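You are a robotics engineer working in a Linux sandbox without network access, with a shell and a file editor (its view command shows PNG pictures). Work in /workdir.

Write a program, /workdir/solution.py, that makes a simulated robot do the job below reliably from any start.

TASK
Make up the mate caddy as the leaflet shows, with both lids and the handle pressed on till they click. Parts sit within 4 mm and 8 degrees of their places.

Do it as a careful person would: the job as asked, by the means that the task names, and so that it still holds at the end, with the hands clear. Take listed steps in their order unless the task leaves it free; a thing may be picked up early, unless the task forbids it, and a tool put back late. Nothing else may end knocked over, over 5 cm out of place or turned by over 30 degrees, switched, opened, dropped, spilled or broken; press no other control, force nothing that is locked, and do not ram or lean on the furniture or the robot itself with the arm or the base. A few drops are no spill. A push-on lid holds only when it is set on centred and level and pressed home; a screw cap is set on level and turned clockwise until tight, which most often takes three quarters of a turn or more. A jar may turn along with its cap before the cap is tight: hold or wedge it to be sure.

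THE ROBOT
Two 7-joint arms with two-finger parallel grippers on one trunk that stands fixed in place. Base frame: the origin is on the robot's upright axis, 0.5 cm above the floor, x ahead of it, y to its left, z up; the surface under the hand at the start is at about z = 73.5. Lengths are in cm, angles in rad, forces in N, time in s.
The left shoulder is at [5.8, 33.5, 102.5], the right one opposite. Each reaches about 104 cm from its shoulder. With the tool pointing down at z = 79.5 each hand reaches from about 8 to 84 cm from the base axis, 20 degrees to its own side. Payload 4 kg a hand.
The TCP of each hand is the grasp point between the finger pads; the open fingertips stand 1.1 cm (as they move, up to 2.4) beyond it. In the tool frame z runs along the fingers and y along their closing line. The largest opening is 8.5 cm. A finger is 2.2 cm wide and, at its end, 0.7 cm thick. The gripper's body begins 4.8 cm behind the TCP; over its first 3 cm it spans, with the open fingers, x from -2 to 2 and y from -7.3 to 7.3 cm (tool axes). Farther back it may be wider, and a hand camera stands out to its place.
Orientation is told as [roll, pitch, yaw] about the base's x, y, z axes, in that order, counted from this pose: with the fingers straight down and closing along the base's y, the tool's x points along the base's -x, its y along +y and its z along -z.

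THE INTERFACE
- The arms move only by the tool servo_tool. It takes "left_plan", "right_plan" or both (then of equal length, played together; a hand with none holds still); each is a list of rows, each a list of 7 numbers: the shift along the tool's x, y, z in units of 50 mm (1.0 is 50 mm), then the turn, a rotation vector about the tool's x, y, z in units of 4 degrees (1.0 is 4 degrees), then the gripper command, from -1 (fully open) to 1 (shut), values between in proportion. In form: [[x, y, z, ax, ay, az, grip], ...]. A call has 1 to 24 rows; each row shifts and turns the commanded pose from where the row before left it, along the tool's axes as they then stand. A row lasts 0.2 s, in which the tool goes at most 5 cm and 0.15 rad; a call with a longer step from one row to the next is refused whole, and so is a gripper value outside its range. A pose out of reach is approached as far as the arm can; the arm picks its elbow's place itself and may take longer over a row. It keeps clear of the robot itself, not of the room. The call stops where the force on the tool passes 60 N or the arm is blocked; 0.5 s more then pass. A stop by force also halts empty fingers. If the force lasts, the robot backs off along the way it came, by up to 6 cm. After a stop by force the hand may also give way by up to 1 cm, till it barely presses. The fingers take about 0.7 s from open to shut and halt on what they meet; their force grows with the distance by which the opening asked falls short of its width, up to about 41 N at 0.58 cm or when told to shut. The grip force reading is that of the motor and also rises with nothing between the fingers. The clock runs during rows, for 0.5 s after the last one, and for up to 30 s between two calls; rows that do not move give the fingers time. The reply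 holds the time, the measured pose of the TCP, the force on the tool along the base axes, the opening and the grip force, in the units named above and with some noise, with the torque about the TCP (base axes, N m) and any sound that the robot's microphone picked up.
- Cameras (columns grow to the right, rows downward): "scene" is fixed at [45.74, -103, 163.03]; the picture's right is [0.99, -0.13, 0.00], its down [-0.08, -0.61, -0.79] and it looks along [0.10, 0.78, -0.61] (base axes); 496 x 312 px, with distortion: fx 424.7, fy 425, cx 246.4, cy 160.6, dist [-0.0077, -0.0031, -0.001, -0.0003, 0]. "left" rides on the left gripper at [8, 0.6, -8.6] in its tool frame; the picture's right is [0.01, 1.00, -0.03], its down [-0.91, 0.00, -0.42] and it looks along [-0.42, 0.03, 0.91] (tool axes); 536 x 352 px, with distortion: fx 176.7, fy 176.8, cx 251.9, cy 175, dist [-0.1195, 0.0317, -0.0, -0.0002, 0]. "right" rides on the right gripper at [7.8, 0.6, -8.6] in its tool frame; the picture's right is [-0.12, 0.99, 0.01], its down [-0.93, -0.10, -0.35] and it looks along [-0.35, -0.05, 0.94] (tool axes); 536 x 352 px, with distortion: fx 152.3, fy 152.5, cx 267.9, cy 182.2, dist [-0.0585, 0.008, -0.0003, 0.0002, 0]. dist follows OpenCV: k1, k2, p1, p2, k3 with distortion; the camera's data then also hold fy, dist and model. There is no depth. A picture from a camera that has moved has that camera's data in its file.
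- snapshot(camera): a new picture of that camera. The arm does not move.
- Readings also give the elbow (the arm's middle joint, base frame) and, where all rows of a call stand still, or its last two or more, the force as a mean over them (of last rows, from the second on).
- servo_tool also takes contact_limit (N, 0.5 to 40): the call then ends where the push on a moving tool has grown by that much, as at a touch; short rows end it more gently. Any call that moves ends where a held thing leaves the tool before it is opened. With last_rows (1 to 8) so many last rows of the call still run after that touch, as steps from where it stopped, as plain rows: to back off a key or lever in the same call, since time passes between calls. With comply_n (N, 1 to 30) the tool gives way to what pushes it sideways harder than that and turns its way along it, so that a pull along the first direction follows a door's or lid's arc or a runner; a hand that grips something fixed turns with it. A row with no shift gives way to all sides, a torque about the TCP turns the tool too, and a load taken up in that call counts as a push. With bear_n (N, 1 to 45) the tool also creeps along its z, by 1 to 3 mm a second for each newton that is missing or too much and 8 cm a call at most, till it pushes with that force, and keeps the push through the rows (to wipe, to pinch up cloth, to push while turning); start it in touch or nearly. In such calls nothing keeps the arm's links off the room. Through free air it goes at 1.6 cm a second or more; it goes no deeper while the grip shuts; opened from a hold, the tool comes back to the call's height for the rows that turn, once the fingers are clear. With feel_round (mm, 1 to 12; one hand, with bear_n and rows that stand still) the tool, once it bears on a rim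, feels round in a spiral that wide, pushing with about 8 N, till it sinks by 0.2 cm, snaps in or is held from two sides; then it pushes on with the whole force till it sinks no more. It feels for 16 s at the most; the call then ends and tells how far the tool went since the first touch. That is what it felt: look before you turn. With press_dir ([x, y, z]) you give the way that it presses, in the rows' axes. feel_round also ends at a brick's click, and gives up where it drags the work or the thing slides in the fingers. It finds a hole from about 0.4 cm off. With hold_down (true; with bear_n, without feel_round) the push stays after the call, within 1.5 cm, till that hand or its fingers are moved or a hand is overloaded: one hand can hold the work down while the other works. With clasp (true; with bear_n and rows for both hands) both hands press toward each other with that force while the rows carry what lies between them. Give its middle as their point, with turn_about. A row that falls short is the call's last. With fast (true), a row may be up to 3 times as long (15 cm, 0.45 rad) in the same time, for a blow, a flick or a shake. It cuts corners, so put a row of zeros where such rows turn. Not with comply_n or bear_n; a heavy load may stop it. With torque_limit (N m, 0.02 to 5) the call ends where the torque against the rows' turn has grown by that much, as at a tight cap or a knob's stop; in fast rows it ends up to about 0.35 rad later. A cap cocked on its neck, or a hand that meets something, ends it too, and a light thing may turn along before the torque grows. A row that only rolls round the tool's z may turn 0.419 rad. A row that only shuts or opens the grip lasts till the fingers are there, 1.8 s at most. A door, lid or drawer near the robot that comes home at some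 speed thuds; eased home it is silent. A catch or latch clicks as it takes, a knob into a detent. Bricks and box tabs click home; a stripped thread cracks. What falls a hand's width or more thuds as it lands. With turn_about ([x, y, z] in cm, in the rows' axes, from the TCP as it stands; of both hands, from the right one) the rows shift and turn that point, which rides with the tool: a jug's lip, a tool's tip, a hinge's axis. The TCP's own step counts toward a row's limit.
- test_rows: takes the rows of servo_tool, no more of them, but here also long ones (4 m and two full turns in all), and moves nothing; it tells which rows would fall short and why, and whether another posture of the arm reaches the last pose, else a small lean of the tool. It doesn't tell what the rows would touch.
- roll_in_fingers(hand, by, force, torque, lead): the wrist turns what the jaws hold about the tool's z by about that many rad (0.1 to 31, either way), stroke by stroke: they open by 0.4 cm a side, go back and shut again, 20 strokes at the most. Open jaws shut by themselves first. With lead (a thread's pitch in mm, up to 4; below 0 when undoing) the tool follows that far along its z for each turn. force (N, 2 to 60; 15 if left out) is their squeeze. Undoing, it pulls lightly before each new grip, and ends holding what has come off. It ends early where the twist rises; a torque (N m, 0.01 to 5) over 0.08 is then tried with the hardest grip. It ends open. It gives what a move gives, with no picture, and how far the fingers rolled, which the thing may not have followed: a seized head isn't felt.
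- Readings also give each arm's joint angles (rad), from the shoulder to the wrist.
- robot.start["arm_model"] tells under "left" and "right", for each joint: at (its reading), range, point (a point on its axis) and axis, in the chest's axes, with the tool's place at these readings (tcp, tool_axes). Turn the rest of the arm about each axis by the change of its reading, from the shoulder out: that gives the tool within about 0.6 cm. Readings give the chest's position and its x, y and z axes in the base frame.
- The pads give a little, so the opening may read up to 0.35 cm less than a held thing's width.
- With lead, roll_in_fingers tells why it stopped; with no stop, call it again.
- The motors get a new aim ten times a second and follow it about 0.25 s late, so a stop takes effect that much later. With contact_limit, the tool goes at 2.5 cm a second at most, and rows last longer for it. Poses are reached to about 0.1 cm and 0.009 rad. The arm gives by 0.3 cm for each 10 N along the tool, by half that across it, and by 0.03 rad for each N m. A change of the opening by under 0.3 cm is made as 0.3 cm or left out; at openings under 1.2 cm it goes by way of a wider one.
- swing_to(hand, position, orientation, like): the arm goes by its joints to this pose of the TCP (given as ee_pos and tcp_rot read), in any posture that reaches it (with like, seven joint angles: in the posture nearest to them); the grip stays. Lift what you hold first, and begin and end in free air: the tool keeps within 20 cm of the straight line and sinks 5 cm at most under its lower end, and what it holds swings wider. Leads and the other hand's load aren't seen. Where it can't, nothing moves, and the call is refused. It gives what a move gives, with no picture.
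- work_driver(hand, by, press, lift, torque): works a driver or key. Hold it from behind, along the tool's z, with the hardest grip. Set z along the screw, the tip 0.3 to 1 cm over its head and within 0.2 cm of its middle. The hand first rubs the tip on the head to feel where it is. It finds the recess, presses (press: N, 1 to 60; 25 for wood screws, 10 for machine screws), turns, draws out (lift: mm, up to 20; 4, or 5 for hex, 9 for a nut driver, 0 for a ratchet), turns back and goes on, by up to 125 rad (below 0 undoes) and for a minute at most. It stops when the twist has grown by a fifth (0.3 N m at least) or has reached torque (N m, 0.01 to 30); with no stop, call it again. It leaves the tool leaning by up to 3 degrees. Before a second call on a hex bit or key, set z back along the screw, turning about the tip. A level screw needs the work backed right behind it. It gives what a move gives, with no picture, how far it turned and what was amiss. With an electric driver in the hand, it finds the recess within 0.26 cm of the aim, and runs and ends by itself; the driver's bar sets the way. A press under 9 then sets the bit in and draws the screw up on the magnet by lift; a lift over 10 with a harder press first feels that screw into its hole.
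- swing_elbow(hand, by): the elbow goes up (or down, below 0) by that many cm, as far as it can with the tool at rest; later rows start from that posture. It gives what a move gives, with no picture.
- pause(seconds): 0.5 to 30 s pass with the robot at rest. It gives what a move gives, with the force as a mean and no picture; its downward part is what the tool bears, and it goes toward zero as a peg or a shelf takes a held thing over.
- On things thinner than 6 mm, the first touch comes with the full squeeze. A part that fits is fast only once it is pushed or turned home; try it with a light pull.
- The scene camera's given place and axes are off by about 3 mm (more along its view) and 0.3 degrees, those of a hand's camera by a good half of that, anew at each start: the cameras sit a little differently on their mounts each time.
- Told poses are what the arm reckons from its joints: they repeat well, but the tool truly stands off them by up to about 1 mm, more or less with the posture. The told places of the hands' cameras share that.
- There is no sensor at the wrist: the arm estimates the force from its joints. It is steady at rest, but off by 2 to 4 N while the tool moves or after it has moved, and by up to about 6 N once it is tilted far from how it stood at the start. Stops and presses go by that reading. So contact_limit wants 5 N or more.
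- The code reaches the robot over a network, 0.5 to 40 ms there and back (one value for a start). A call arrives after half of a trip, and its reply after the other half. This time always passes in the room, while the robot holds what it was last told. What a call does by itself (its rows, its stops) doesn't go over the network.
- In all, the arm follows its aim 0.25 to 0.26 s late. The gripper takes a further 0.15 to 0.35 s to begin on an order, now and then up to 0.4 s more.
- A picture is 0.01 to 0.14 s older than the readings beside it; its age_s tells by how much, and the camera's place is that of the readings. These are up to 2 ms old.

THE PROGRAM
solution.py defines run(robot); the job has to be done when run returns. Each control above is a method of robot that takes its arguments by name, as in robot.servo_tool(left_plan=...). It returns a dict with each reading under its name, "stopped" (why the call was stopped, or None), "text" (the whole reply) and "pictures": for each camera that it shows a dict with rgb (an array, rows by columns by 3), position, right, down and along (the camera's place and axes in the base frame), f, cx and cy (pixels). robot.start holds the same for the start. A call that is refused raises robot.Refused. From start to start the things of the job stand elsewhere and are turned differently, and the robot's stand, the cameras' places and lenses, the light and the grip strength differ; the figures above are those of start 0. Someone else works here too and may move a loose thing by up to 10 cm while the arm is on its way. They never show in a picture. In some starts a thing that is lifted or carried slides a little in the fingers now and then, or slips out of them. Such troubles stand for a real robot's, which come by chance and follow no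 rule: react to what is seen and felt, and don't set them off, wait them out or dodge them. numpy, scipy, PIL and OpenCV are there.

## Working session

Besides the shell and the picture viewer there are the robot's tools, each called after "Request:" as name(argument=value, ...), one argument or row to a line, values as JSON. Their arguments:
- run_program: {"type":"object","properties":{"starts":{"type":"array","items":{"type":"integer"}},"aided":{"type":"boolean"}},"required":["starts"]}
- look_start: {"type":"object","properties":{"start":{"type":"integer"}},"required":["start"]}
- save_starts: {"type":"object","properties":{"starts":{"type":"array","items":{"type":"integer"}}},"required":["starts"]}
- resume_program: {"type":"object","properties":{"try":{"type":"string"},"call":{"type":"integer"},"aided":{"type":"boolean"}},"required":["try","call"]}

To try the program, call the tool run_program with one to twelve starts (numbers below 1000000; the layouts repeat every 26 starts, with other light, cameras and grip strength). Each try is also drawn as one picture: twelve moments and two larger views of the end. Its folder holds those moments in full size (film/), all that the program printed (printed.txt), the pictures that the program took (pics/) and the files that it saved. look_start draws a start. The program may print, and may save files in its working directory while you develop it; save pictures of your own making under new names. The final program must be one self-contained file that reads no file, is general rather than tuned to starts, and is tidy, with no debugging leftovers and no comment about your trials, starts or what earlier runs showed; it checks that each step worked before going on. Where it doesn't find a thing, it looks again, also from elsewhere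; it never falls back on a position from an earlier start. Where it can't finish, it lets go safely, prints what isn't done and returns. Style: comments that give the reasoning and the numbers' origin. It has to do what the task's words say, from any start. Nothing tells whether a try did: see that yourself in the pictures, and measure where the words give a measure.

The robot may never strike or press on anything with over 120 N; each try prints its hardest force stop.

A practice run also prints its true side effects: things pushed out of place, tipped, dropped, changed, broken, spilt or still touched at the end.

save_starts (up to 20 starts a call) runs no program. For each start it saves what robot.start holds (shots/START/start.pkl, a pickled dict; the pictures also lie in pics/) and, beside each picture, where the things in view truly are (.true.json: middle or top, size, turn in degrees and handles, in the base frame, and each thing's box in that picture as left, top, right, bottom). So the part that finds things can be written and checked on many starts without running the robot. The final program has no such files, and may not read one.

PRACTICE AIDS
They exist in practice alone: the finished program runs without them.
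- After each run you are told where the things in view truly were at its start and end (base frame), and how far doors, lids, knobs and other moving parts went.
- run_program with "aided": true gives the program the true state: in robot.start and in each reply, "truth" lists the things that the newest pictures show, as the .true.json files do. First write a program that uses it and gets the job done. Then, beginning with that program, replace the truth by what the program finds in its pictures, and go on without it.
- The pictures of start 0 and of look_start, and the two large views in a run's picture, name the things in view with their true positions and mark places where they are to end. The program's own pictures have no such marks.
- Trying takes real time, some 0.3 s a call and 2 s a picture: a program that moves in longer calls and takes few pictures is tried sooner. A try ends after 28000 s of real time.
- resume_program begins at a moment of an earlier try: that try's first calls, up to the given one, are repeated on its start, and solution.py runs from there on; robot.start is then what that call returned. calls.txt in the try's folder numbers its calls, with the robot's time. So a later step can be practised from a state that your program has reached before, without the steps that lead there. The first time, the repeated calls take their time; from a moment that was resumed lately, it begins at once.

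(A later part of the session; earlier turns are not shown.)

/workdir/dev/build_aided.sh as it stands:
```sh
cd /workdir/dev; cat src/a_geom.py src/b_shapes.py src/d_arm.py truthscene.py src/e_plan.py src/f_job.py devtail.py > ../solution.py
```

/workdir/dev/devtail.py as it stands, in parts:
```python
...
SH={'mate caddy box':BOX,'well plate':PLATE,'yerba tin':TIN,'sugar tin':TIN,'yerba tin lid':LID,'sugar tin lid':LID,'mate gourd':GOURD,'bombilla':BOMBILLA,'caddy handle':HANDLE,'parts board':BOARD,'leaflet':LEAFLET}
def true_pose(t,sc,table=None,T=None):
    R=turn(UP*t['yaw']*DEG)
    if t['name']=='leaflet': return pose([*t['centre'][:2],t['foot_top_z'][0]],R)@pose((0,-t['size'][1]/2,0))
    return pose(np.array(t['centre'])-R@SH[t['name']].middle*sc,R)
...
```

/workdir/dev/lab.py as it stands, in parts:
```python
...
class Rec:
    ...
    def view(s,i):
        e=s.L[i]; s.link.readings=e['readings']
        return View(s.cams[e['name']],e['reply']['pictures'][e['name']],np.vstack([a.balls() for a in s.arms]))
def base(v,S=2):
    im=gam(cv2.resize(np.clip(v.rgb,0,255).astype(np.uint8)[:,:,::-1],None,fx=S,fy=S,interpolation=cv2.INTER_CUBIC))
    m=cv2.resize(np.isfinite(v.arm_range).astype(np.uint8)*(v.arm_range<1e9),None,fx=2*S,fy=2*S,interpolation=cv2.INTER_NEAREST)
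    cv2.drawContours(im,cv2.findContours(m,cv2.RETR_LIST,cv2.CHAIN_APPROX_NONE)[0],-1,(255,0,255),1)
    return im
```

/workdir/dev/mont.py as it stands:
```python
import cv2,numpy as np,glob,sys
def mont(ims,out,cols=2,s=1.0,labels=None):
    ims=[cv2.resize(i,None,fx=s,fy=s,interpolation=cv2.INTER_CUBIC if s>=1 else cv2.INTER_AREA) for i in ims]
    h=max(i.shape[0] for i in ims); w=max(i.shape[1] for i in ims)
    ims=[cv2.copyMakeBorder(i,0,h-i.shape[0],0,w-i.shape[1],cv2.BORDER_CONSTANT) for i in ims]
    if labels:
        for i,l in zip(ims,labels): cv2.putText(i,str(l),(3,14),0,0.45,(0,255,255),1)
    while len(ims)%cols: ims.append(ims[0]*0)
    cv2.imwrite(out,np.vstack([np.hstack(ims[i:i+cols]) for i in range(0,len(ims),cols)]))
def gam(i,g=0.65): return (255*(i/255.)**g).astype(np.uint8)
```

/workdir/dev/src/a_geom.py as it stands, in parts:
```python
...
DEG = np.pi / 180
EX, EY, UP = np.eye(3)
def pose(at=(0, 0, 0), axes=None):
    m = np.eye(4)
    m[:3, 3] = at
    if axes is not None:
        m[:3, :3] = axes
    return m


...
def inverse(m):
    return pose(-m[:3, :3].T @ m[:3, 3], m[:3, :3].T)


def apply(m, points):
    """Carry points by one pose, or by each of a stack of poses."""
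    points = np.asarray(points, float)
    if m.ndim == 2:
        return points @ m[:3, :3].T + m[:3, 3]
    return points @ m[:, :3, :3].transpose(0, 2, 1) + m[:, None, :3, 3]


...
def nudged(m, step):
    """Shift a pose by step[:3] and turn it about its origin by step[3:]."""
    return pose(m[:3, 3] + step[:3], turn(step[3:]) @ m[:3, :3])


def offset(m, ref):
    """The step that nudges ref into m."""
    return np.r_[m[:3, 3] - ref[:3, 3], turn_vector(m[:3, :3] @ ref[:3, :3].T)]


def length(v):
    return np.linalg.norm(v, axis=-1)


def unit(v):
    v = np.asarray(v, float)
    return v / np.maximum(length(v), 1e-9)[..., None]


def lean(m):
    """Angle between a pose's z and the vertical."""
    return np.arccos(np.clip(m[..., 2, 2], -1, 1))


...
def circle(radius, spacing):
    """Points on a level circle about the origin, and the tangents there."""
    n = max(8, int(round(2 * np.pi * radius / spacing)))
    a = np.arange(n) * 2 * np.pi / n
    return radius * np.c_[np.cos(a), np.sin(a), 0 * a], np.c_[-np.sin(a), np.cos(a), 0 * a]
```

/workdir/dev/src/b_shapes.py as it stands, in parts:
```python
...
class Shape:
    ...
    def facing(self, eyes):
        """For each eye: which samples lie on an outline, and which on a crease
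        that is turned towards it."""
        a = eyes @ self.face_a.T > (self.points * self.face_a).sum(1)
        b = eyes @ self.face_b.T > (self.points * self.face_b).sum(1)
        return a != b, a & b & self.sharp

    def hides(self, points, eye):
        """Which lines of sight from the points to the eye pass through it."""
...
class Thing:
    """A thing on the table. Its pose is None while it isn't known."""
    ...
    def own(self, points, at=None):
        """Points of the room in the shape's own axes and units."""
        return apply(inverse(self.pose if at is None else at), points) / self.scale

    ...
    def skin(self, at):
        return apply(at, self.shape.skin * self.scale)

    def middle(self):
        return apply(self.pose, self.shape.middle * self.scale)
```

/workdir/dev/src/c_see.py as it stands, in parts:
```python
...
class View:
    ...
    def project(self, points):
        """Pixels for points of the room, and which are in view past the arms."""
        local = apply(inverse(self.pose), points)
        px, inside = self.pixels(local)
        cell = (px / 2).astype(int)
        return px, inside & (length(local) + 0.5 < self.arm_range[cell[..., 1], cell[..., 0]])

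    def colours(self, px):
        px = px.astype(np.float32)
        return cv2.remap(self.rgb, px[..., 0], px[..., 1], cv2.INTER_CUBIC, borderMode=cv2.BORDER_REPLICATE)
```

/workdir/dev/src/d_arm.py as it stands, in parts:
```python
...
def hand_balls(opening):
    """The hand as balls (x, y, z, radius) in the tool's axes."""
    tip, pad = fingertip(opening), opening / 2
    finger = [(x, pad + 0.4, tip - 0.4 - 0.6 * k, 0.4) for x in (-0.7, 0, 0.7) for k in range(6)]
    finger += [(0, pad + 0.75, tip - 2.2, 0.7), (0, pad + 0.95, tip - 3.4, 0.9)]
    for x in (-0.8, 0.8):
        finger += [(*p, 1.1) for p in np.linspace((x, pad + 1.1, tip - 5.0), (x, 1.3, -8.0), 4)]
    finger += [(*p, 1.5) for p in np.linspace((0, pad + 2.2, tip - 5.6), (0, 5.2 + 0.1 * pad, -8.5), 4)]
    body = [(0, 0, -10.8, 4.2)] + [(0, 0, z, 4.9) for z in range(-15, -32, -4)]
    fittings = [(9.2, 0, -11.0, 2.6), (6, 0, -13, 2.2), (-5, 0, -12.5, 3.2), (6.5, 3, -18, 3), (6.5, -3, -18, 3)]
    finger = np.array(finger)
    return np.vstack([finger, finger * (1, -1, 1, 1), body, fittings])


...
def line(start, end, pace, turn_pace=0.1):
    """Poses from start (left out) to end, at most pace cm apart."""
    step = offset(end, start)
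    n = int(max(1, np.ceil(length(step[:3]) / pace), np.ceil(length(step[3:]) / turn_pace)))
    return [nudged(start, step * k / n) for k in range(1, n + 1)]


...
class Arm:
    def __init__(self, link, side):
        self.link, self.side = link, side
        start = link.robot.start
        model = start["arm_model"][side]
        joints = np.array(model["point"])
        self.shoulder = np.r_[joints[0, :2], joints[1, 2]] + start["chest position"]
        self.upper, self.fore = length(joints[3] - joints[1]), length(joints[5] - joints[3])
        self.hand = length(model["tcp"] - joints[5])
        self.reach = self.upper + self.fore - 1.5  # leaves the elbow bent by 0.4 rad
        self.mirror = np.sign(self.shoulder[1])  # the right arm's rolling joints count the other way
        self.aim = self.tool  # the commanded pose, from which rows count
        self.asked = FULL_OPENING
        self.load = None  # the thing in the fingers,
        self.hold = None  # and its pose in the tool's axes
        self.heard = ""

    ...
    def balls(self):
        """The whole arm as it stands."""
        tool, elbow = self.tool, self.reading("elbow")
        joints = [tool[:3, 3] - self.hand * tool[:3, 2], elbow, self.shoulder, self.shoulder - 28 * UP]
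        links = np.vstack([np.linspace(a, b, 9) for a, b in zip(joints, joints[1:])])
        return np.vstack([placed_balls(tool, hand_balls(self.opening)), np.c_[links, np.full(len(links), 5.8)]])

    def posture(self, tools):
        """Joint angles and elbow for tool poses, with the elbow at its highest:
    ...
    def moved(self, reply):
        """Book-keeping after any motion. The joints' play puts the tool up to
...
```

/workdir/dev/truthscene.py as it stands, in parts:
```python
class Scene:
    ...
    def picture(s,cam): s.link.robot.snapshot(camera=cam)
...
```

View /tmp/m.png

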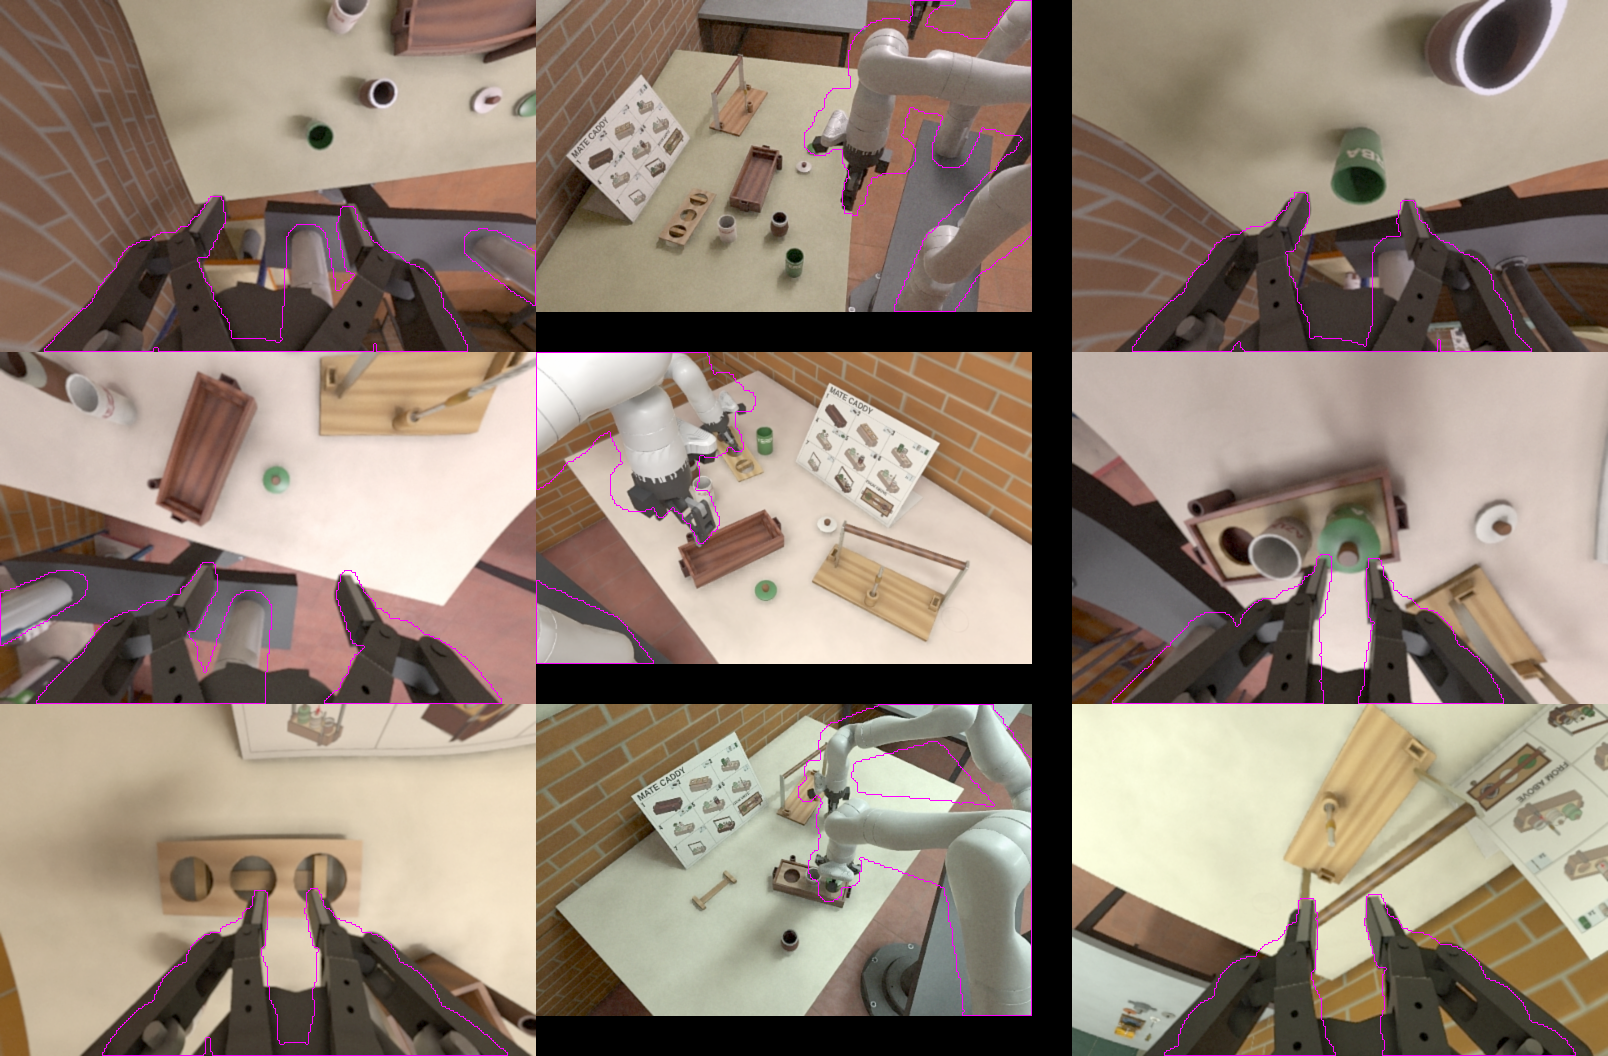

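```bash
cd /workdir/dev && cat > ed.py <<'E'
def sub(f,a,b,n=1):
    f='/workdir/dev/'+f; s=open(f).read(); assert a in s,(f,a[:80]); assert n==0 or s.count(a)==n,(f,s.count(a),a[:80]); open(f,'w').write(s.replace(a,b))
def between(f,a,b,new):
    f='/workdir/dev/'+f; s=open(f).read(); i=s.index(a); j=s.index(b,i) if b else len(s); open(f,'w').write(s[:i]+new+s[j:])
E
python - <<'E'
from ed import *
sub('src/d_arm.py','''    body = [(0, 0, -10.8, 4.2)] + [(0, 0, z, 4.9) for z in range(-15, -32, -4)]
''','''    body = [(x, y, -5.8, 1.1) for x in (-1.2, 1.2) for y in (-1.5, 0, 1.5)]
    body += [(0, 0, -8, 2.6), (0, 0, -10.8, 4.2)] + [(0, 0, z, 4.9) for z in range(-15, -32, -4)]
''')
E
python - <<'E'
from lab import *
data=[]
pts={'mate caddy box':[(x,y,1) for x in(-8,-4,0,4,8) for y in(-3,0,3)],'well plate':[(x,y,.6) for x in(-10,-4,3.3,10.3) for y in(-3.2,3.2)],'yerba tin':[(0,0,z) for z in(2,4,6)],'sugar tin':[(0,0,z) for z in(1,2,4,6)],
'yerba tin lid':circle(1.8,2)[0]+UP,'sugar tin lid':circle(1.8,2)[0]+UP,'mate gourd':[(0,0,z) for z in(1,2,3,4)],'bombilla':[(0,0,z) for z in (10.3,10.8,11.3)],'caddy handle':[(x,0,16) for x in(-8,0,8)],'parts board':[(x,y,1.2) for x in(-8,8) for y in(-4,0)]}
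for st in range(1,16):
    r=Rec(st); V=[r.view(i) for i in range(1,10)]
    g=np.array([(x,y,r.table) for x in range(34,84,2) for y in range(-50,46,2)])
    tabs=[]
    for v in V:
        px,ok=v.project(g); tab=np.median(v.colours(px[ok][None])[0],0); tabs.append(tab)
        for n,p in pts.items():
            px,ok=v.project(apply(true_pose(r.T[n],r.sc),np.array(p)*r.sc))
            if ok.any():
                for c in v.colours(px[ok][None])[0]: data.append((n,c,tab))
        far=g[np.min([length((g-t['centre'])[:,:2])-max(t['size'][:2])*.6-t['size'][2]*.8 for t in r.T.values()],0)>0]
        px,ok=v.project(far[::25])
        if ok.any():
            for c in v.colours(px[ok][None])[0]: data.append(('table',c,tab))
    print(st,[t.round().astype(int).tolist() for t in (tabs[0],tabs[1],tabs[2],tabs[5],tabs[6])])
col={'mate caddy box':(0,0,160),'well plate':(0,200,255),'yerba tin':(0,140,0),'sugar tin':(255,100,0),'yerba tin lid':(0,255,0),'sugar tin lid':(255,255,0),'mate gourd':(200,0,200),'bombilla':(0,0,0),'caddy handle':(100,100,255),'parts board':(0,130,200),'table':(130,130,130)}
ims=[]
for mode in (0,1):
  for k in (0,.5,1):
    im=np.full((480,520,3),255,np.uint8)
    for a in np.arange(-1.5,1.6,.5):
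        cv2.line(im,(int(260+a*170),0),(int(260+a*170),480),(220,220,220) if a else (0,0,0)); cv2.line(im,(0,int(130-a*170)),(520,int(130-a*170)),(220,220,220) if a else (0,0,0))
    for i in np.random.permutation(len(data)):
        n,c,t=data[i]; l=np.log(np.maximum(c,0)+6); lt=np.log(t+6); l2=l-k*lt
        x,y=(l2[0]-l2[1],l2[2]-l2[1]) if mode==0 else (l2[0]-l2[2],(l-lt).mean())
        cv2.circle(im,(int(260+x*170),int(130-y*170)),1,col[n],-1)
    ims.append(im)
mont(ims,'/tmp/m.png',3,labels=['raw','half','table']*2)
E
```

```text
1 [[161, 140, 114], [180, 182, 150], [173, 174, 143], [132, 134, 124], [111, 109, 98]]
2 [[144, 140, 109], [165, 155, 136], [151, 139, 121], [148, 143, 120], [138, 131, 109]]
3 [[162, 156, 127], [195, 190, 163], [204, 198, 171], [167, 162, 129], [166, 163, 129]]
4 [[146, 133, 105], [167, 152, 129], [160, 143, 122], [189, 175, 128], [152, 139, 99]]
5 [[190, 188, 154], [189, 176, 161], [200, 187, 171], [239, 202, 188], [221, 186, 174]]
6 [[177, 167, 147], [214, 201, 188], [210, 195, 183], [213, 207, 161], [180, 175, 135]]
7 [[192, 172, 153], [211, 196, 170], [217, 202, 176], [185, 164, 152], [193, 170, 157]]
8 [[167, 173, 137], [185, 169, 139], [175, 160, 130], [232, 204, 152], [176, 154, 111]]
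9 [[173, 157, 129], [199, 176, 138], [207, 183, 145], [204, 187, 150], [171, 154, 122]]
10 [[191, 184, 145], [254, 232, 216], [249, 219, 205], [188, 185, 150], [163, 158, 126]]
11 [[169, 157, 145], [193, 192, 181], [173, 171, 161], [212, 188, 154], [190, 167, 136]]
12 [[178, 190, 161], [210, 188, 152], [221, 198, 161], [204, 203, 162], [191, 190, 152]]
13 [[163, 132, 112], [190, 159, 122], [205, 172, 133], [193, 166, 137], [170, 145, 119]]
14 [[142, 133, 101], [159, 143, 115], [164, 145, 118], [148, 132, 105], [149, 128, 101]]
15 [[184, 169, 120], [231, 203, 172], [202, 178, 151], [232, 210, 183], [206, 180, 154]]
```

View /tmp/m.png

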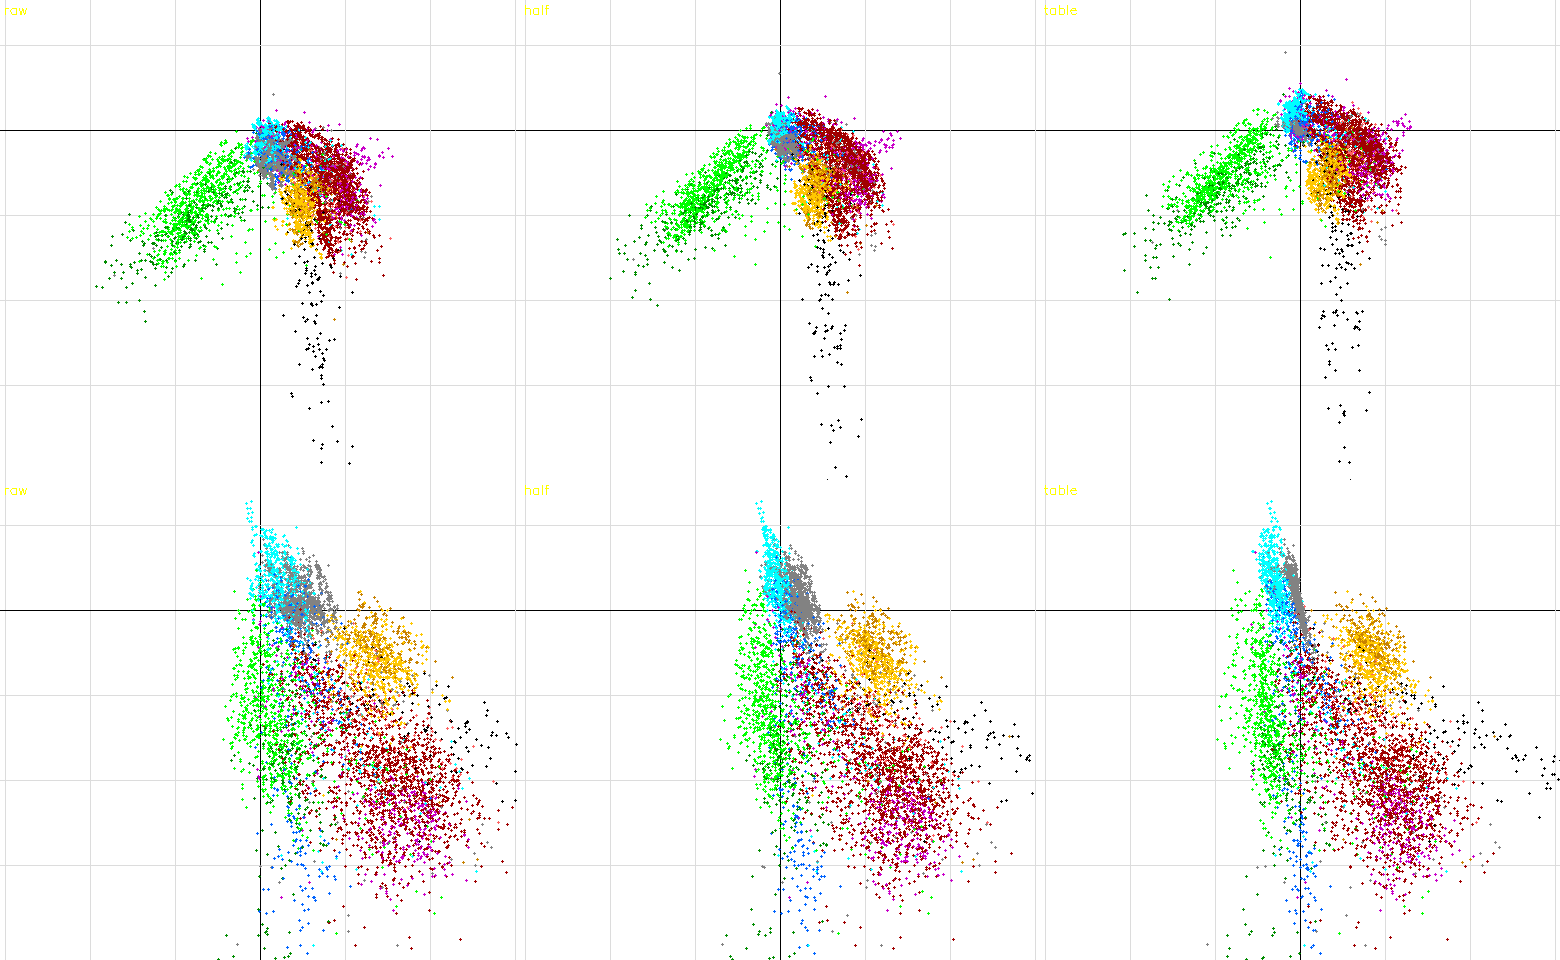

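```bash
cd /workdir/dev && python - <<'E'
from lab import *
def ramp(x,a,b): return np.clip((x-a)/(b-a),0,1)
def classes(v,table):
    g=np.array([(x,y,table) for x in range(34,88,2) for y in range(-56,48,2)])
    px,ok=v.project(g); tab=np.median(v.colours(px[ok][None])[0],0)
    L=np.log(cv2.GaussianBlur(v.rgb,(0,0),.6)+6)-np.log(tab+6)
    a,b,l=L[...,0]-L[...,1],L[...,2]-L[...,1],L.mean(-1); x=a-b
    dark=ramp(-l-.8*x,0,.2)
    green=ramp(-a,.06,.16); brown=ramp(a,.04,.12)*dark; wood=ramp(x,.12,.24)*ramp(a,0,.05)*(1-dark); amber=ramp(-b,.5,.75)*ramp(a,0,.1)
    white=np.maximum(ramp(-x-.2*l,.03,.09),ramp(-l,.5,.8))*(1-green)*(1-ramp(a,.04,.12))
    return green,brown,wood,amber,white
ims=[]
for st,idx in ((4,[3,1]),(7,[4,8]),(10,[5,7]),(12,[4,7])):
    r=Rec(st)
    for i in idx:
        v=r.view(i); ims.append(base(v,1))
        c=np.dstack(classes(v,r.table)); ims.append(np.clip(c@np.array([(0,255,0),(0,0,255),(0,160,160),(255,0,0),(255,255,255)]),0,255).astype(np.uint8))
mont(ims,'/tmp/m.png',4,.85)
E
```

```text
(no output)
```

View /tmp/m.png

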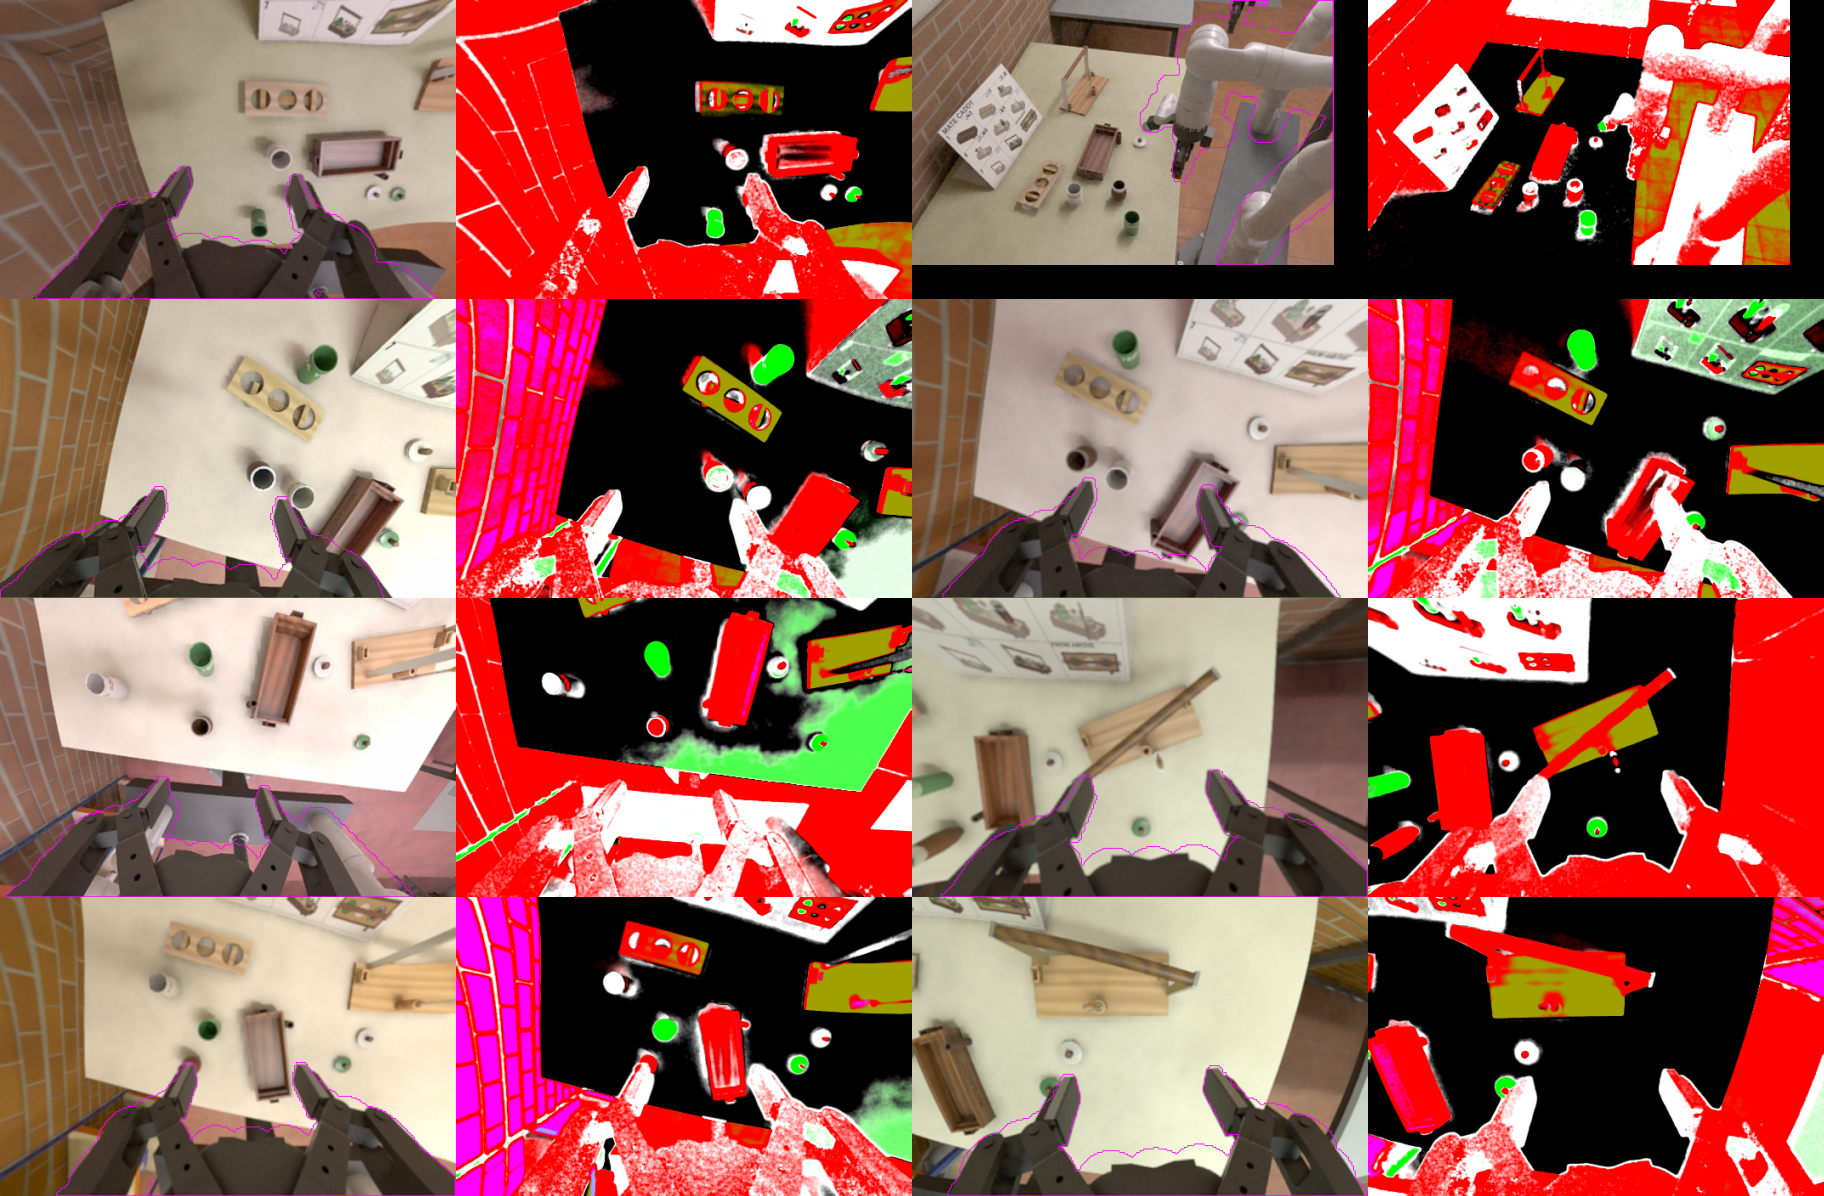

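```bash
cd /workdir/dev && cat > src/c_see.py <<'E'
# ----------------------------------------------------------------------------
# Seeing. Colours tell roughly where a thing is; its exact pose is the one at
# which the edges of its model fall on edges in the pictures.
# ----------------------------------------------------------------------------

def ramp(x, low, high):
    return np.clip((x - low) / (high - low), 0, 1)


def sample(image, px, how=cv2.INTER_CUBIC):
    px = px.astype(np.float32)
    return cv2.remap(image, px[..., 0], px[..., 1], how, borderMode=cv2.BORDER_REPLICATE)


class Camera:
    def __init__(self, shift, angle):
        self.trim = np.zeros(6)  # by how much it stands off its told pose, in its own axes,
        self.doubt = np.repeat([shift, angle], 3)  # and how large that is likely to be


class View:
    """One picture, its camera's place, and what the arms cover in it."""

    def __init__(self, camera, picture, arm_balls):
        self.camera = camera
        self.posture = Camera(0.04, 0.0012)  # the error of the arm's reckoning, its own for each picture
        self.told = pose(picture["position"], np.c_[picture["right"], picture["down"], picture["along"]])
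        self.take_trim()
        self.focal = np.array([picture["f"], picture.get("fy", picture["f"])])
        self.centre = np.array([picture["cx"], picture["cy"]])
        self.lens = np.array(picture.get("dist", np.zeros(5)), float)
        self.rgb = cv2.GaussianBlur(np.asarray(picture["rgb"], np.float32), (0, 0), 0.5)
        self.size = np.array(self.rgb.shape[1::-1])
        light = cv2.GaussianBlur(self.rgb.mean(2), (0, 0), 4)[..., None] + 40
        self.slopes = [cv2.Scharr(self.rgb, -1, dx, 1 - dx, scale=1 / 32) / light for dx in (1, 0)]

        # The lens formula holds only as far out as it keeps rising.
        k1, k2, _, _, k3 = self.lens
        true = np.linspace(0, 4, 400)
        seen = np.maximum.accumulate(true * (1 + k1 * true ** 2 + k2 * true ** 4 + k3 * true ** 6))
        spots = np.stack(np.meshgrid(*(np.arange(0, n, 2) + 0.5 for n in self.size)), -1)
        spots = (spots - self.centre) / self.focal
        spots = unit(spots) * np.interp(length(spots), seen[:seen.argmax()], true[:seen.argmax()])[..., None]
        self.widest = length(spots).max()
        self.arm_range = self.range_of(arm_balls, unit(np.dstack([spots, np.ones(spots.shape[:2])])))

    def take_trim(self):
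        self.pose = self.told @ nudged(np.eye(4), self.camera.trim + self.posture.trim)
        self.back, self.eye = inverse(self.pose), self.pose[:3, 3]

    def range_of(self, balls, rays):
        """Along each ray, how far it is to the nearest ball."""
        nearest = np.full(rays.shape[:2], 1e3, np.float32)
        for centre, radius in zip(apply(self.back, balls[:, :3]), balls[:, 3]):
            if length(centre) > radius + 1.5:  # else it is the camera's own housing
                along, outside = rays @ centre, centre @ centre - radius ** 2
                hit = along > np.sqrt(outside)
                nearest[hit] = np.minimum(nearest[hit], along[hit] - np.sqrt(along[hit] ** 2 - outside))
        return cv2.erode(nearest, np.ones((3, 3), np.uint8))

    def project(self, points):
        """Pixels for points of the room, and which are in view past the arms."""
        local = apply(self.back, points)
        k1, k2, p1, p2, k3 = self.lens
        depth = np.maximum(local[..., 2], 0.5)
        x, y = local[..., 0] / depth, local[..., 1] / depth
        r = np.minimum(x * x + y * y, 50)
        gain = 1 + r * (k1 + r * (k2 + r * k3)) + 2 * (p1 * y + p2 * x)
        u = (x * gain + p2 * r) * self.focal[0] + self.centre[0]
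        v = (y * gain + p1 * r) * self.focal[1] + self.centre[1]
        inside = ((depth > 0.5) & (r < self.widest ** 2)
                  & (u > 2) & (v > 2) & (u < self.size[0] - 3) & (v < self.size[1] - 3))
        arm = self.arm_range[(v * inside / 2).astype(int), (u * inside / 2).astype(int)]
        return np.stack([u, v], -1), inside & (depth * np.sqrt(1 + r) + 0.5 < arm)

    def visible(self, thing, blockers=()):
        """The numbers of the thing's edge samples that should show."""
        outline, crease = thing.shape.facing(thing.own(self.eye))
        rows = np.flatnonzero(outline | crease)
        points = apply(thing.pose, thing.shape.points[rows] * thing.scale)
        sight = unit(points - self.eye)
        keep = self.project(points)[1]
        keep &= np.abs((thing.shape.tangents[rows] @ thing.pose[:3, :3].T * sight).sum(1)) < 0.97
        for other in blockers:
            keep[keep] = ~other.shape.hides(other.own(points[keep]), other.own(self.eye))
        return rows[keep]


class Matches:
    """A thing's edge samples in one view, and the picture's edges that run the
    same way on a short line across each. `slack` is how far off, in cm, the
    thing is thought to be."""

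    TICKS = np.arange(-15, 16)

    def __init__(self, view, thing, rows, slack):
        self.view, self.thing = view, thing
        self.points = apply(thing.pose, thing.shape.points[rows] * thing.scale)
        tangents = thing.shape.tangents[rows] @ thing.pose[:3, :3].T
        self.across = unit(np.cross(self.points - view.eye, tangents))
        px, ahead, aside = view.project(self.points + 0.01 * np.stack([0 * tangents, tangents, self.across]))[0]
        normal = unit(ahead - px)[:, ::-1] * (1, -1)
        zoom = ((aside - px) * normal).sum(1, keepdims=True) / 0.01  # pixels to a cm
        normal, zoom = normal * np.sign(zoom), np.maximum(np.abs(zoom), 0.1)
        blur = np.clip(slack * zoom, 0.7, 9)
        pace = np.maximum(blur / 6, 0.5)
        dx, dy = (sample(s, px[:, None] + (pace * self.TICKS)[..., None] * normal[:, None]) for s in view.slopes)
        nx, ny = normal.T.astype(np.float32)[..., None, None]
        step, skew = ((a * a) @ np.full(3, 1 / 3, np.float32) for a in (dx * nx + dy * ny, dy * nx - dx * ny))
        contrast = np.sqrt(np.maximum(step - 4 * skew, 0))[:, 1:-1]  # none left at 27 degrees askew
        before, here, after = (np.sqrt(step[:, k:k + contrast.shape[1]]) for k in range(3))
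        peak = (here > before) & (here >= after)
        fine = peak * 0.5 * (after - before) / np.maximum(2 * here - before - after, 1e-6)
        self.offsets = (self.TICKS[1:-1] + fine) * pace / zoom
        # The table's mottling stays under 1 % a pixel; white against it gives 4 %.
        self.strength = peak * ramp(contrast, 0.006, 0.02) * contrast / (contrast + 0.02)
        self.blur = blur / zoom
        # Neighbouring samples err alike, so each counts for much less than its own sharpness.
        self.noise = np.hypot(1.2 / zoom[:, 0], 0.12)

    def misses(self, moved):
        """Once the samples have moved across by that much: how far each is from
        its edge, and the weight of that."""
        gaps = self.offsets - moved[:, None]
        pull = self.strength * np.exp(-0.5 * (gaps / self.blur) ** 2)
        total = pull.sum(1) + 1e-9
        return (pull * gaps).sum(1) / total, total / (total + 0.25) / self.noise ** 2

    def found(self):
        """For each sample, how much better an edge lies on it than beside it."""
        on, *beside = ((self.strength * np.exp(-0.5 * (self.offsets / self.blur - k) ** 2)).max(1)
                       for k in (0, -6, -3, 3, 6))
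        return on - np.mean(beside, 0)

    def by_thing(self):
        """How far the samples move across as the thing shifts, turns and grows."""
        arms = self.points - self.thing.pose[:3, 3]
        return np.c_[self.across, np.cross(arms, self.across), (arms * self.across).sum(1) / self.thing.scale]

    def by_camera(self):
        axes = self.view.pose[:3, :3]
        return -np.c_[self.across @ axes, np.cross(self.points - self.view.eye, self.across) @ axes]


def match(thing, views, slack, blockers=()):
    shown = [(view, view.visible(thing, blockers)) for view in views]
    return [Matches(view, thing, rows, slack) for view, rows in shown if len(rows) > 2]


class Belief:
    """What is known of a pose beforehand. The doubts hold along and about the
    axes of `frame`; by default those of the room, through the thing's origin."""

    def __init__(self, at, shift, angle, frame=None, scale=1e-5):
        self.pose, frame = at, pose(at[:3, 3]) if frame is None else frame
        self.weigh = np.eye(7)
        self.weigh[:6, :6] = np.kron(np.eye(2), frame[:3, :3].T)
        self.weigh[:3, 3:6] = np.cross(frame[:3, 3] - at[:3, 3], frame[:3, :3].T)
        self.weigh /= np.r_[np.broadcast_to(shift, 3), np.broadcast_to(angle, 3), scale][:, None]


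@dataclass
class Sighting:
    pose: np.ndarray
    scale: float
    support: float  # the share of the expected edges that were found, less chance
    count: int  # how many edge samples were expected


FINE = 0.06  # cm; about how true the models are


def fit(thing, views, belief, start=None, slack=0.4, blockers=()):
    """Draw the thing's model onto the edges, with ever less slack."""
    trial = copy.copy(thing)
    trial.pose = belief.pose if start is None else start
    blockers = [trial if other is thing else other for other in blockers]
    slacks = np.geomspace(slack, FINE, 2 + int(np.log(slack / FINE) / 0.45))
    for k, slack in enumerate(slacks):
        if k in (0, len(slacks) - 2):
            shown = [(view, rows) for view in views if len(rows := view.visible(trial, blockers)) > 2]
        if not shown:
            return Sighting(trial.pose, trial.scale, 0.0, 0)
        matches = [Matches(view, trial, rows, slack) for view, rows in shown]
        slopes = [m.by_thing() for m in matches]
        off = np.r_[offset(trial.pose, belief.pose), trial.scale - thing.scale]
        step = np.zeros(7)
        for _ in range(4):
            curvature = belief.weigh.T @ belief.weigh
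            pull = -curvature @ (off + step)
            for m, slope in zip(matches, slopes):
                miss, weight = m.misses(slope @ step)
                curvature += slope.T * weight @ slope
                pull += slope.T @ (weight * miss)
            step += np.linalg.solve(curvature, pull)
        trial.pose, trial.scale = nudged(trial.pose, step[:6]), trial.scale + step[6]
    found = np.concatenate([Matches(view, trial, rows, FINE).found() for view, rows in shown])
    return Sighting(trial.pose, trial.scale, found.sum() / (len(found) + 10), len(found))


def calibrate(things, views):
    """Fit the things' poses, their common scale and the cameras' true places
    all together. A camera's error turns with the hand and the things don't, so
    pictures from different sides tell them apart."""
    cameras = list(dict.fromkeys(c for view in views for c in (view.camera, view.posture)))
    columns = {owner: 1 + 6 * k + np.arange(6) for k, owner in enumerate([*things, *cameras])}
    for slack in (0.25, 0.16, 0.1, 0.07, FINE, FINE):
        matches = [m for thing in things for m in match(thing, views, slack, things)]
        stiffness, off = np.ones(1 + 6 * len(columns)), np.zeros(1 + 6 * len(columns))
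        for camera in cameras:
            stiffness[columns[camera]], off[columns[camera]] = camera.doubt ** -2, camera.trim
        for thing in things:
            if lean(thing.pose) < 0.01:  # it stands flat on the table
                stiffness[columns[thing][3:5]] = 1e8
            stiffness[columns[thing][5]] = 100
        step = np.zeros_like(off)
        for _ in range(4):
            curvature, pull = np.diag(stiffness), -stiffness * (off + step)
            for m in matches:
                used = np.r_[columns[m.thing], 0, columns[m.view.camera], columns[m.view.posture]]
                slope = np.c_[m.by_thing(), np.tile(m.by_camera(), 2)]
                miss, weight = m.misses(slope @ step[used])
                curvature[np.ix_(used, used)] += slope.T * weight @ slope
                pull[used] += slope.T @ (weight * miss)
            step += np.linalg.solve(curvature, pull)
        for thing in things:
            thing.pose, thing.scale = nudged(thing.pose, step[columns[thing]]), thing.scale + step[0]
        for camera in cameras:
            camera.trim += step[columns[camera]]
        for view in views:
            view.take_trim()


E
sed -i '1i import copy' src/a_geom.py
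cat >> lab.py <<'E'
def base(v,S=2):
    im=gam(cv2.resize(np.clip(v.rgb,0,255).astype(np.uint8)[:,:,::-1],None,fx=S,fy=S,interpolation=cv2.INTER_CUBIC))
    return im
def draw(v,things,S=2,blockers=None,im=None):
    if im is None: im=base(v,S)
    for t in things:
        for m in match(t,[v],FINE,things if blockers is None else blockers):
            for p,f in zip(v.project(m.points)[0],m.found()):
                cv2.circle(im,tuple((((p+.5)*S-.5)*16).astype(int).tolist()),16 if S>1 else 8,(0,255,0) if f>.25 else (0,0,255),-1,cv2.LINE_AA,4)
    return im
def crop(v,t,im,S,size=420):
    p,ok=v.project(t.skin(t.pose)); p=np.clip(p,0,v.size); lo,hi=p.min(0),p.max(0); c=(lo+hi)/2; h=(hi-lo).max()*.58
    k=size/(2*h*S); M=np.array([[k,0,size/2-k*c[0]*S],[0,k,size/2-k*c[1]*S]]); return cv2.warpAffine(im,M,(size,size),flags=cv2.INTER_AREA)
def zoom(v,t,blockers,size=420,also=()):
    p,ok=v.project(t.skin(t.pose)); p=np.clip(p,0,v.size); lo,hi=p.min(0),p.max(0); c=(lo+hi)/2; k=size/(max((hi-lo).max(),10)*1.2)
    M=np.array([[k,0,size/2-k*c[0]],[0,k,size/2-k*c[1]]]); im=gam(cv2.warpAffine(np.clip(v.rgb,0,255).astype(np.uint8)[:,:,::-1].copy(),M,(size,size),flags=cv2.INTER_CUBIC))
    for u in (t,*also):
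      for m in match(u,[v],FINE,blockers):
        for p,f in zip(v.project(m.points)[0],m.found()):
            cv2.circle(im,tuple(((M@np.r_[p,1])*16).astype(int).tolist()),14,(0,255,0) if f>.25 else (0,0,255),-1,cv2.LINE_AA,4)
    return im
def true_things(r,T):
    out={}
    for n,sh in SH.items():
        if n in T and n!='leaflet':
            t=Thing(n,sh); t.scale=r.sc; t.pose=true_pose(T[n],r.sc); out[n]=t
    return out
def calibrated(st):
    r=Rec(st); TT=true_things(r,r.T); V=[r.view(i) for i in range(1,14)]
    for n,t in TT.items():
        s=fit(t,V,Belief(t.pose,1,(.2,.2,.2) if n=='well plate' else (1e-4,1e-4,.2)),blockers=list(TT.values())); t.pose=s.pose; t.sup=s.support
    calibrate([t for n,t in TT.items() if n!='parts board'],V)
    return r,TT,V
E
python - <<'E'
from lab import *
for st in (4,7,10,12):
    t0=time.time(); r,TT,V=calibrated(st)
    print(st,round(time.time()-t0,1),'scale',r.sc,TT['bombilla'].scale,{k:(c.trim*[1,1,1,57,57,57]).round(2) for k,c in r.cams.items()})
    for n,t in TT.items():
        s=fit(t,V,Belief(t.pose,1e-3,1e-4),slack=.07,blockers=list(TT.values()))
        print('  ',n,(t.middle()-r.T[n]['centre']).round(2),round(lean(t.pose)/DEG,1),round(t.sup,2),round(s.support,2),s.count)
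E
```

```text
Traceback (most recent call last):
  File "<stdin>", line 3, in <module>
  File "/workdir/dev/lab.py", line 51, in calibrated
    r=Rec(st); TT=true_things(r,r.T); V=[r.view(i) for i in range(1,14)]
  File "/workdir/dev/lab.py", line 13, in __init__
    s.cams={n:Camera(n,.17,.003) for n in('left','right','scene')}
              ~~~~~~^^^^^^^^^^^^
TypeError: Camera.__init__() takes 3 positional arguments but 4 were given
```

```bash
cd /workdir/dev && sed -i "s/Camera(n,.17,.003) for/Camera(*((.17,.003) if n!='scene' else (.4,.006))) for/" lab.py && cat > t1.py <<'E'
from lab import *
for st in (4,7,10,12):
    t0=time.time(); r,TT,V=calibrated(st)
    print(st,round(time.time()-t0,1),'scale',r.sc,TT['bombilla'].scale,{k:(c.trim*[1,1,1,57,57,57]).round(2) for k,c in r.cams.items()})
    for n,t in TT.items():
        s=fit(t,V,Belief(t.pose,1e-3,1e-4),slack=.07,blockers=list(TT.values()))
        print('  ',n,(t.middle()-r.T[n]['centre']).round(2),round(lean(t.pose)/DEG,1),round(t.sup,2),round(s.support,2),s.count)
E
python t1.py
```

```text
4 3.5 scale 0.9669079627714581 0.9605271801231928 {'left': array([-0.03,  0.14,  0.05, -0.09, -0.07,  0.13]), 'right': array([ 0.09,  0.02, -0.19,  0.13,  0.07, -0.01]), 'scene': array([-0.01, -0.01, -0.42, -0.3 ,  0.29,  0.12])}
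   mate caddy box [ 0.11  0.04 -0.04] 0.0 0.13 0.38 4366
   well plate [ 0.11 -0.14  0.07] 6.4 0.16 0.43 1551
   yerba tin [ 0.17  0.03 -0.03] 0.0 0.25 0.53 1166
   sugar tin [ 0.23 -0.16  0.2 ] 0.0 0.2 0.33 1270
   yerba tin lid [ 0.05 -0.02 -0.02] 0.0 0.28 0.42 1419
   sugar tin lid [0.18 0.   0.13] 0.0 0.28 0.52 1600
   mate gourd [ 0.2  -0.07  0.05] 0.0 0.24 0.44 1458
   bombilla [ 0.11 -0.03 -0.01] 0.0 0.1 0.23 615
   caddy handle [-0.01 -0.01 -0.02] 0.0 0.19 0.45 1254
   parts board [ 0.02  0.01 -0.2 ] 0.0 0.12 0.29 1028
7 3.2 scale 1.0677352637021715 1.0606927573664648 {'left': array([ 0.01,  0.27,  0.29,  0.07, -0.17,  0.03]), 'right': array([ 0.28,  0.22, -0.23,  0.15,  0.17, -0.06]), 'scene': array([-0.13, -0.35,  0.38, -0.04,  0.34, -0.24])}
   mate caddy box [-0.05 -0.03  0.35] 0.0 0.13 0.35 3819
   well plate [-0.15 -0.05  0.46] 6.1 0.18 0.33 1299
   yerba tin [-0.15  0.07  0.46] 0.0 0.15 0.35 1266
   sugar tin [-0.09  0.08  0.46] 0.0 0.19 0.25 1230
   yerba tin lid [-0.1  -0.06  0.45] 0.0 0.16 0.3 1291
   sugar tin lid [-0.21 -0.14 -0.12] 0.0 0.15 0.35 1063
   mate gourd [-0.11 -0.    0.5 ] 0.0 0.33 0.5 1086
   bombilla [-0.06 -0.13  0.32] 0.0 0.2 0.24 564
   caddy handle [-0.21 -0.15  0.11] 0.0 0.38 0.38 1180
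   parts board [-0.34  0.01 -0.64] 0.0 0.29 0.09 1382
10 3.5 scale 0.9966390899689761 0.9887875909175403 {'left': array([ 0.01, -0.07, -0.04,  0.03,  0.1 , -0.15]), 'right': array([ 0.14,  0.08, -0.12, -0.1 ,  0.03, -0.21]), 'scene': array([-0.1 ,  0.21,  0.62, -0.17,  0.26, -0.19])}
   mate caddy box [ 0.1   0.02 -0.11] 0.0 0.29 0.44 3150
   well plate [0.02 0.01 0.02] 0.5 0.31 0.43 1509
   yerba tin [ 0.06  0.1  -0.1 ] 0.0 0.25 0.57 1219
   sugar tin [0.18 0.08 0.04] 0.0 0.19 0.31 1233
   yerba tin lid [ 0.05 -0.05 -0.09] 0.0 0.31 0.45 1862
   sugar tin lid [0.1  0.02 0.01] 0.0 0.23 0.42 1289
   mate gourd [ 0.08  0.07 -0.01] 0.0 0.21 0.52 1093
   bombilla [ 0.12 -0.04  0.06] 0.0 0.22 0.33 889
   caddy handle [0.07 0.09 0.03] 0.0 0.3 0.43 1854
   parts board [-0.11  0.52  0.11] 0.0 0.29 0.19 2336
12 3.0 scale 0.9888831437435367 0.9823139387326549 {'left': array([-0.08,  0.1 ,  0.08, -0.01, -0.05, -0.13]), 'right': array([-0.02,  0.03,  0.01, -0.09, -0.17, -0.09]), 'scene': array([-0.19, -0.19, -0.09, -0.23, -0.24,  0.09])}
   mate caddy box [-0.05  0.06 -0.12] 0.0 0.28 0.44 3064
   well plate [ 0.   -0.03 -0.02] 0.1 0.28 0.42 1328
   yerba tin [ 0.01  0.03 -0.03] 0.0 0.23 0.52 899
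   sugar tin [ 0.09  0.15 -0.16] 0.0 0.22 0.34 861
   yerba tin lid [-0.06  0.02 -0.07] 0.0 0.33 0.46 1583
   sugar tin lid [-0.07 -0.01  0.19] 0.0 0.27 0.4 1056
   mate gourd [-0.04  0.04  0.05] 0.0 0.25 0.43 1203
   bombilla [ 0.1  -0.73 -0.22] 0.0 0.21 0.2 522
   caddy handle [-0.1  -0.02  0.11] 0.0 0.18 0.49 1382
   parts board [ 0.02 -0.28 -0.04] 0.0 0.22 0.3 1271
```

```bash
cd /workdir/dev && python - <<'E'
from lab import *
for st in range(1,16):
    r=Rec(st); P=r.L[0]['reply']['pictures']
    def sharp(i): 
        v=r.view(i); g=cv2.cvtColor(r.L[i]['reply']['pictures'][r.L[i]['name']]['rgb'],cv2.COLOR_RGB2GRAY).astype(np.float32)
        f=lambda g:np.percentile(np.hypot(cv2.Sobel(g,-1,1,0),cv2.Sobel(g,-1,0,1)),99.5)
        return round(float(f(g)/f(cv2.GaussianBlur(g,(0,0),2))),2)
    print(st,P['left']['f'],sharp(3),P['right']['f'],sharp(7),P['scene']['f'],sharp(1))
fs=sorted(glob.glob('../runs/006_start8/pics/*.png'))[3:]
mont([cv2.imread(f) for f in fs],'/tmp/m.png',6,.55,[f[-14:] for f in fs])
E
```

```text
1 153.1 1.91 163.6 1.8 357.1 2.22
2 182.0 1.75 168.3 1.98 376.8 2.39
3 188.2 1.94 152.8 1.87 373.6 2.78
4 166.0 2.17 155.3 2.03 433.2 2.69
5 163.8 2.21 158.3 2.51 420.5 2.23
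6 160.0 2.14 178.0 2.06 420.5 2.15
7 184.6 2.22 176.5 1.81 393.4 2.72
8 280.4 1.85 198.6 1.95 433.2 2.3
9 164.6 2.2 155.2 2.46 333.1 2.34
10 146.4 2.4 192.9 1.7 424.7 2.27
11 177.8 2.26 149.5 2.18 362.0 2.4
12 166.6 1.88 216.7 2.03 309.1 2.7
13 186.9 2.12 159.8 2.19 416.3 2.82
14 186.4 2.27 187.6 1.95 412.2 2.42
15 146.1 1.93 167.9 1.82 424.7 2.44
```

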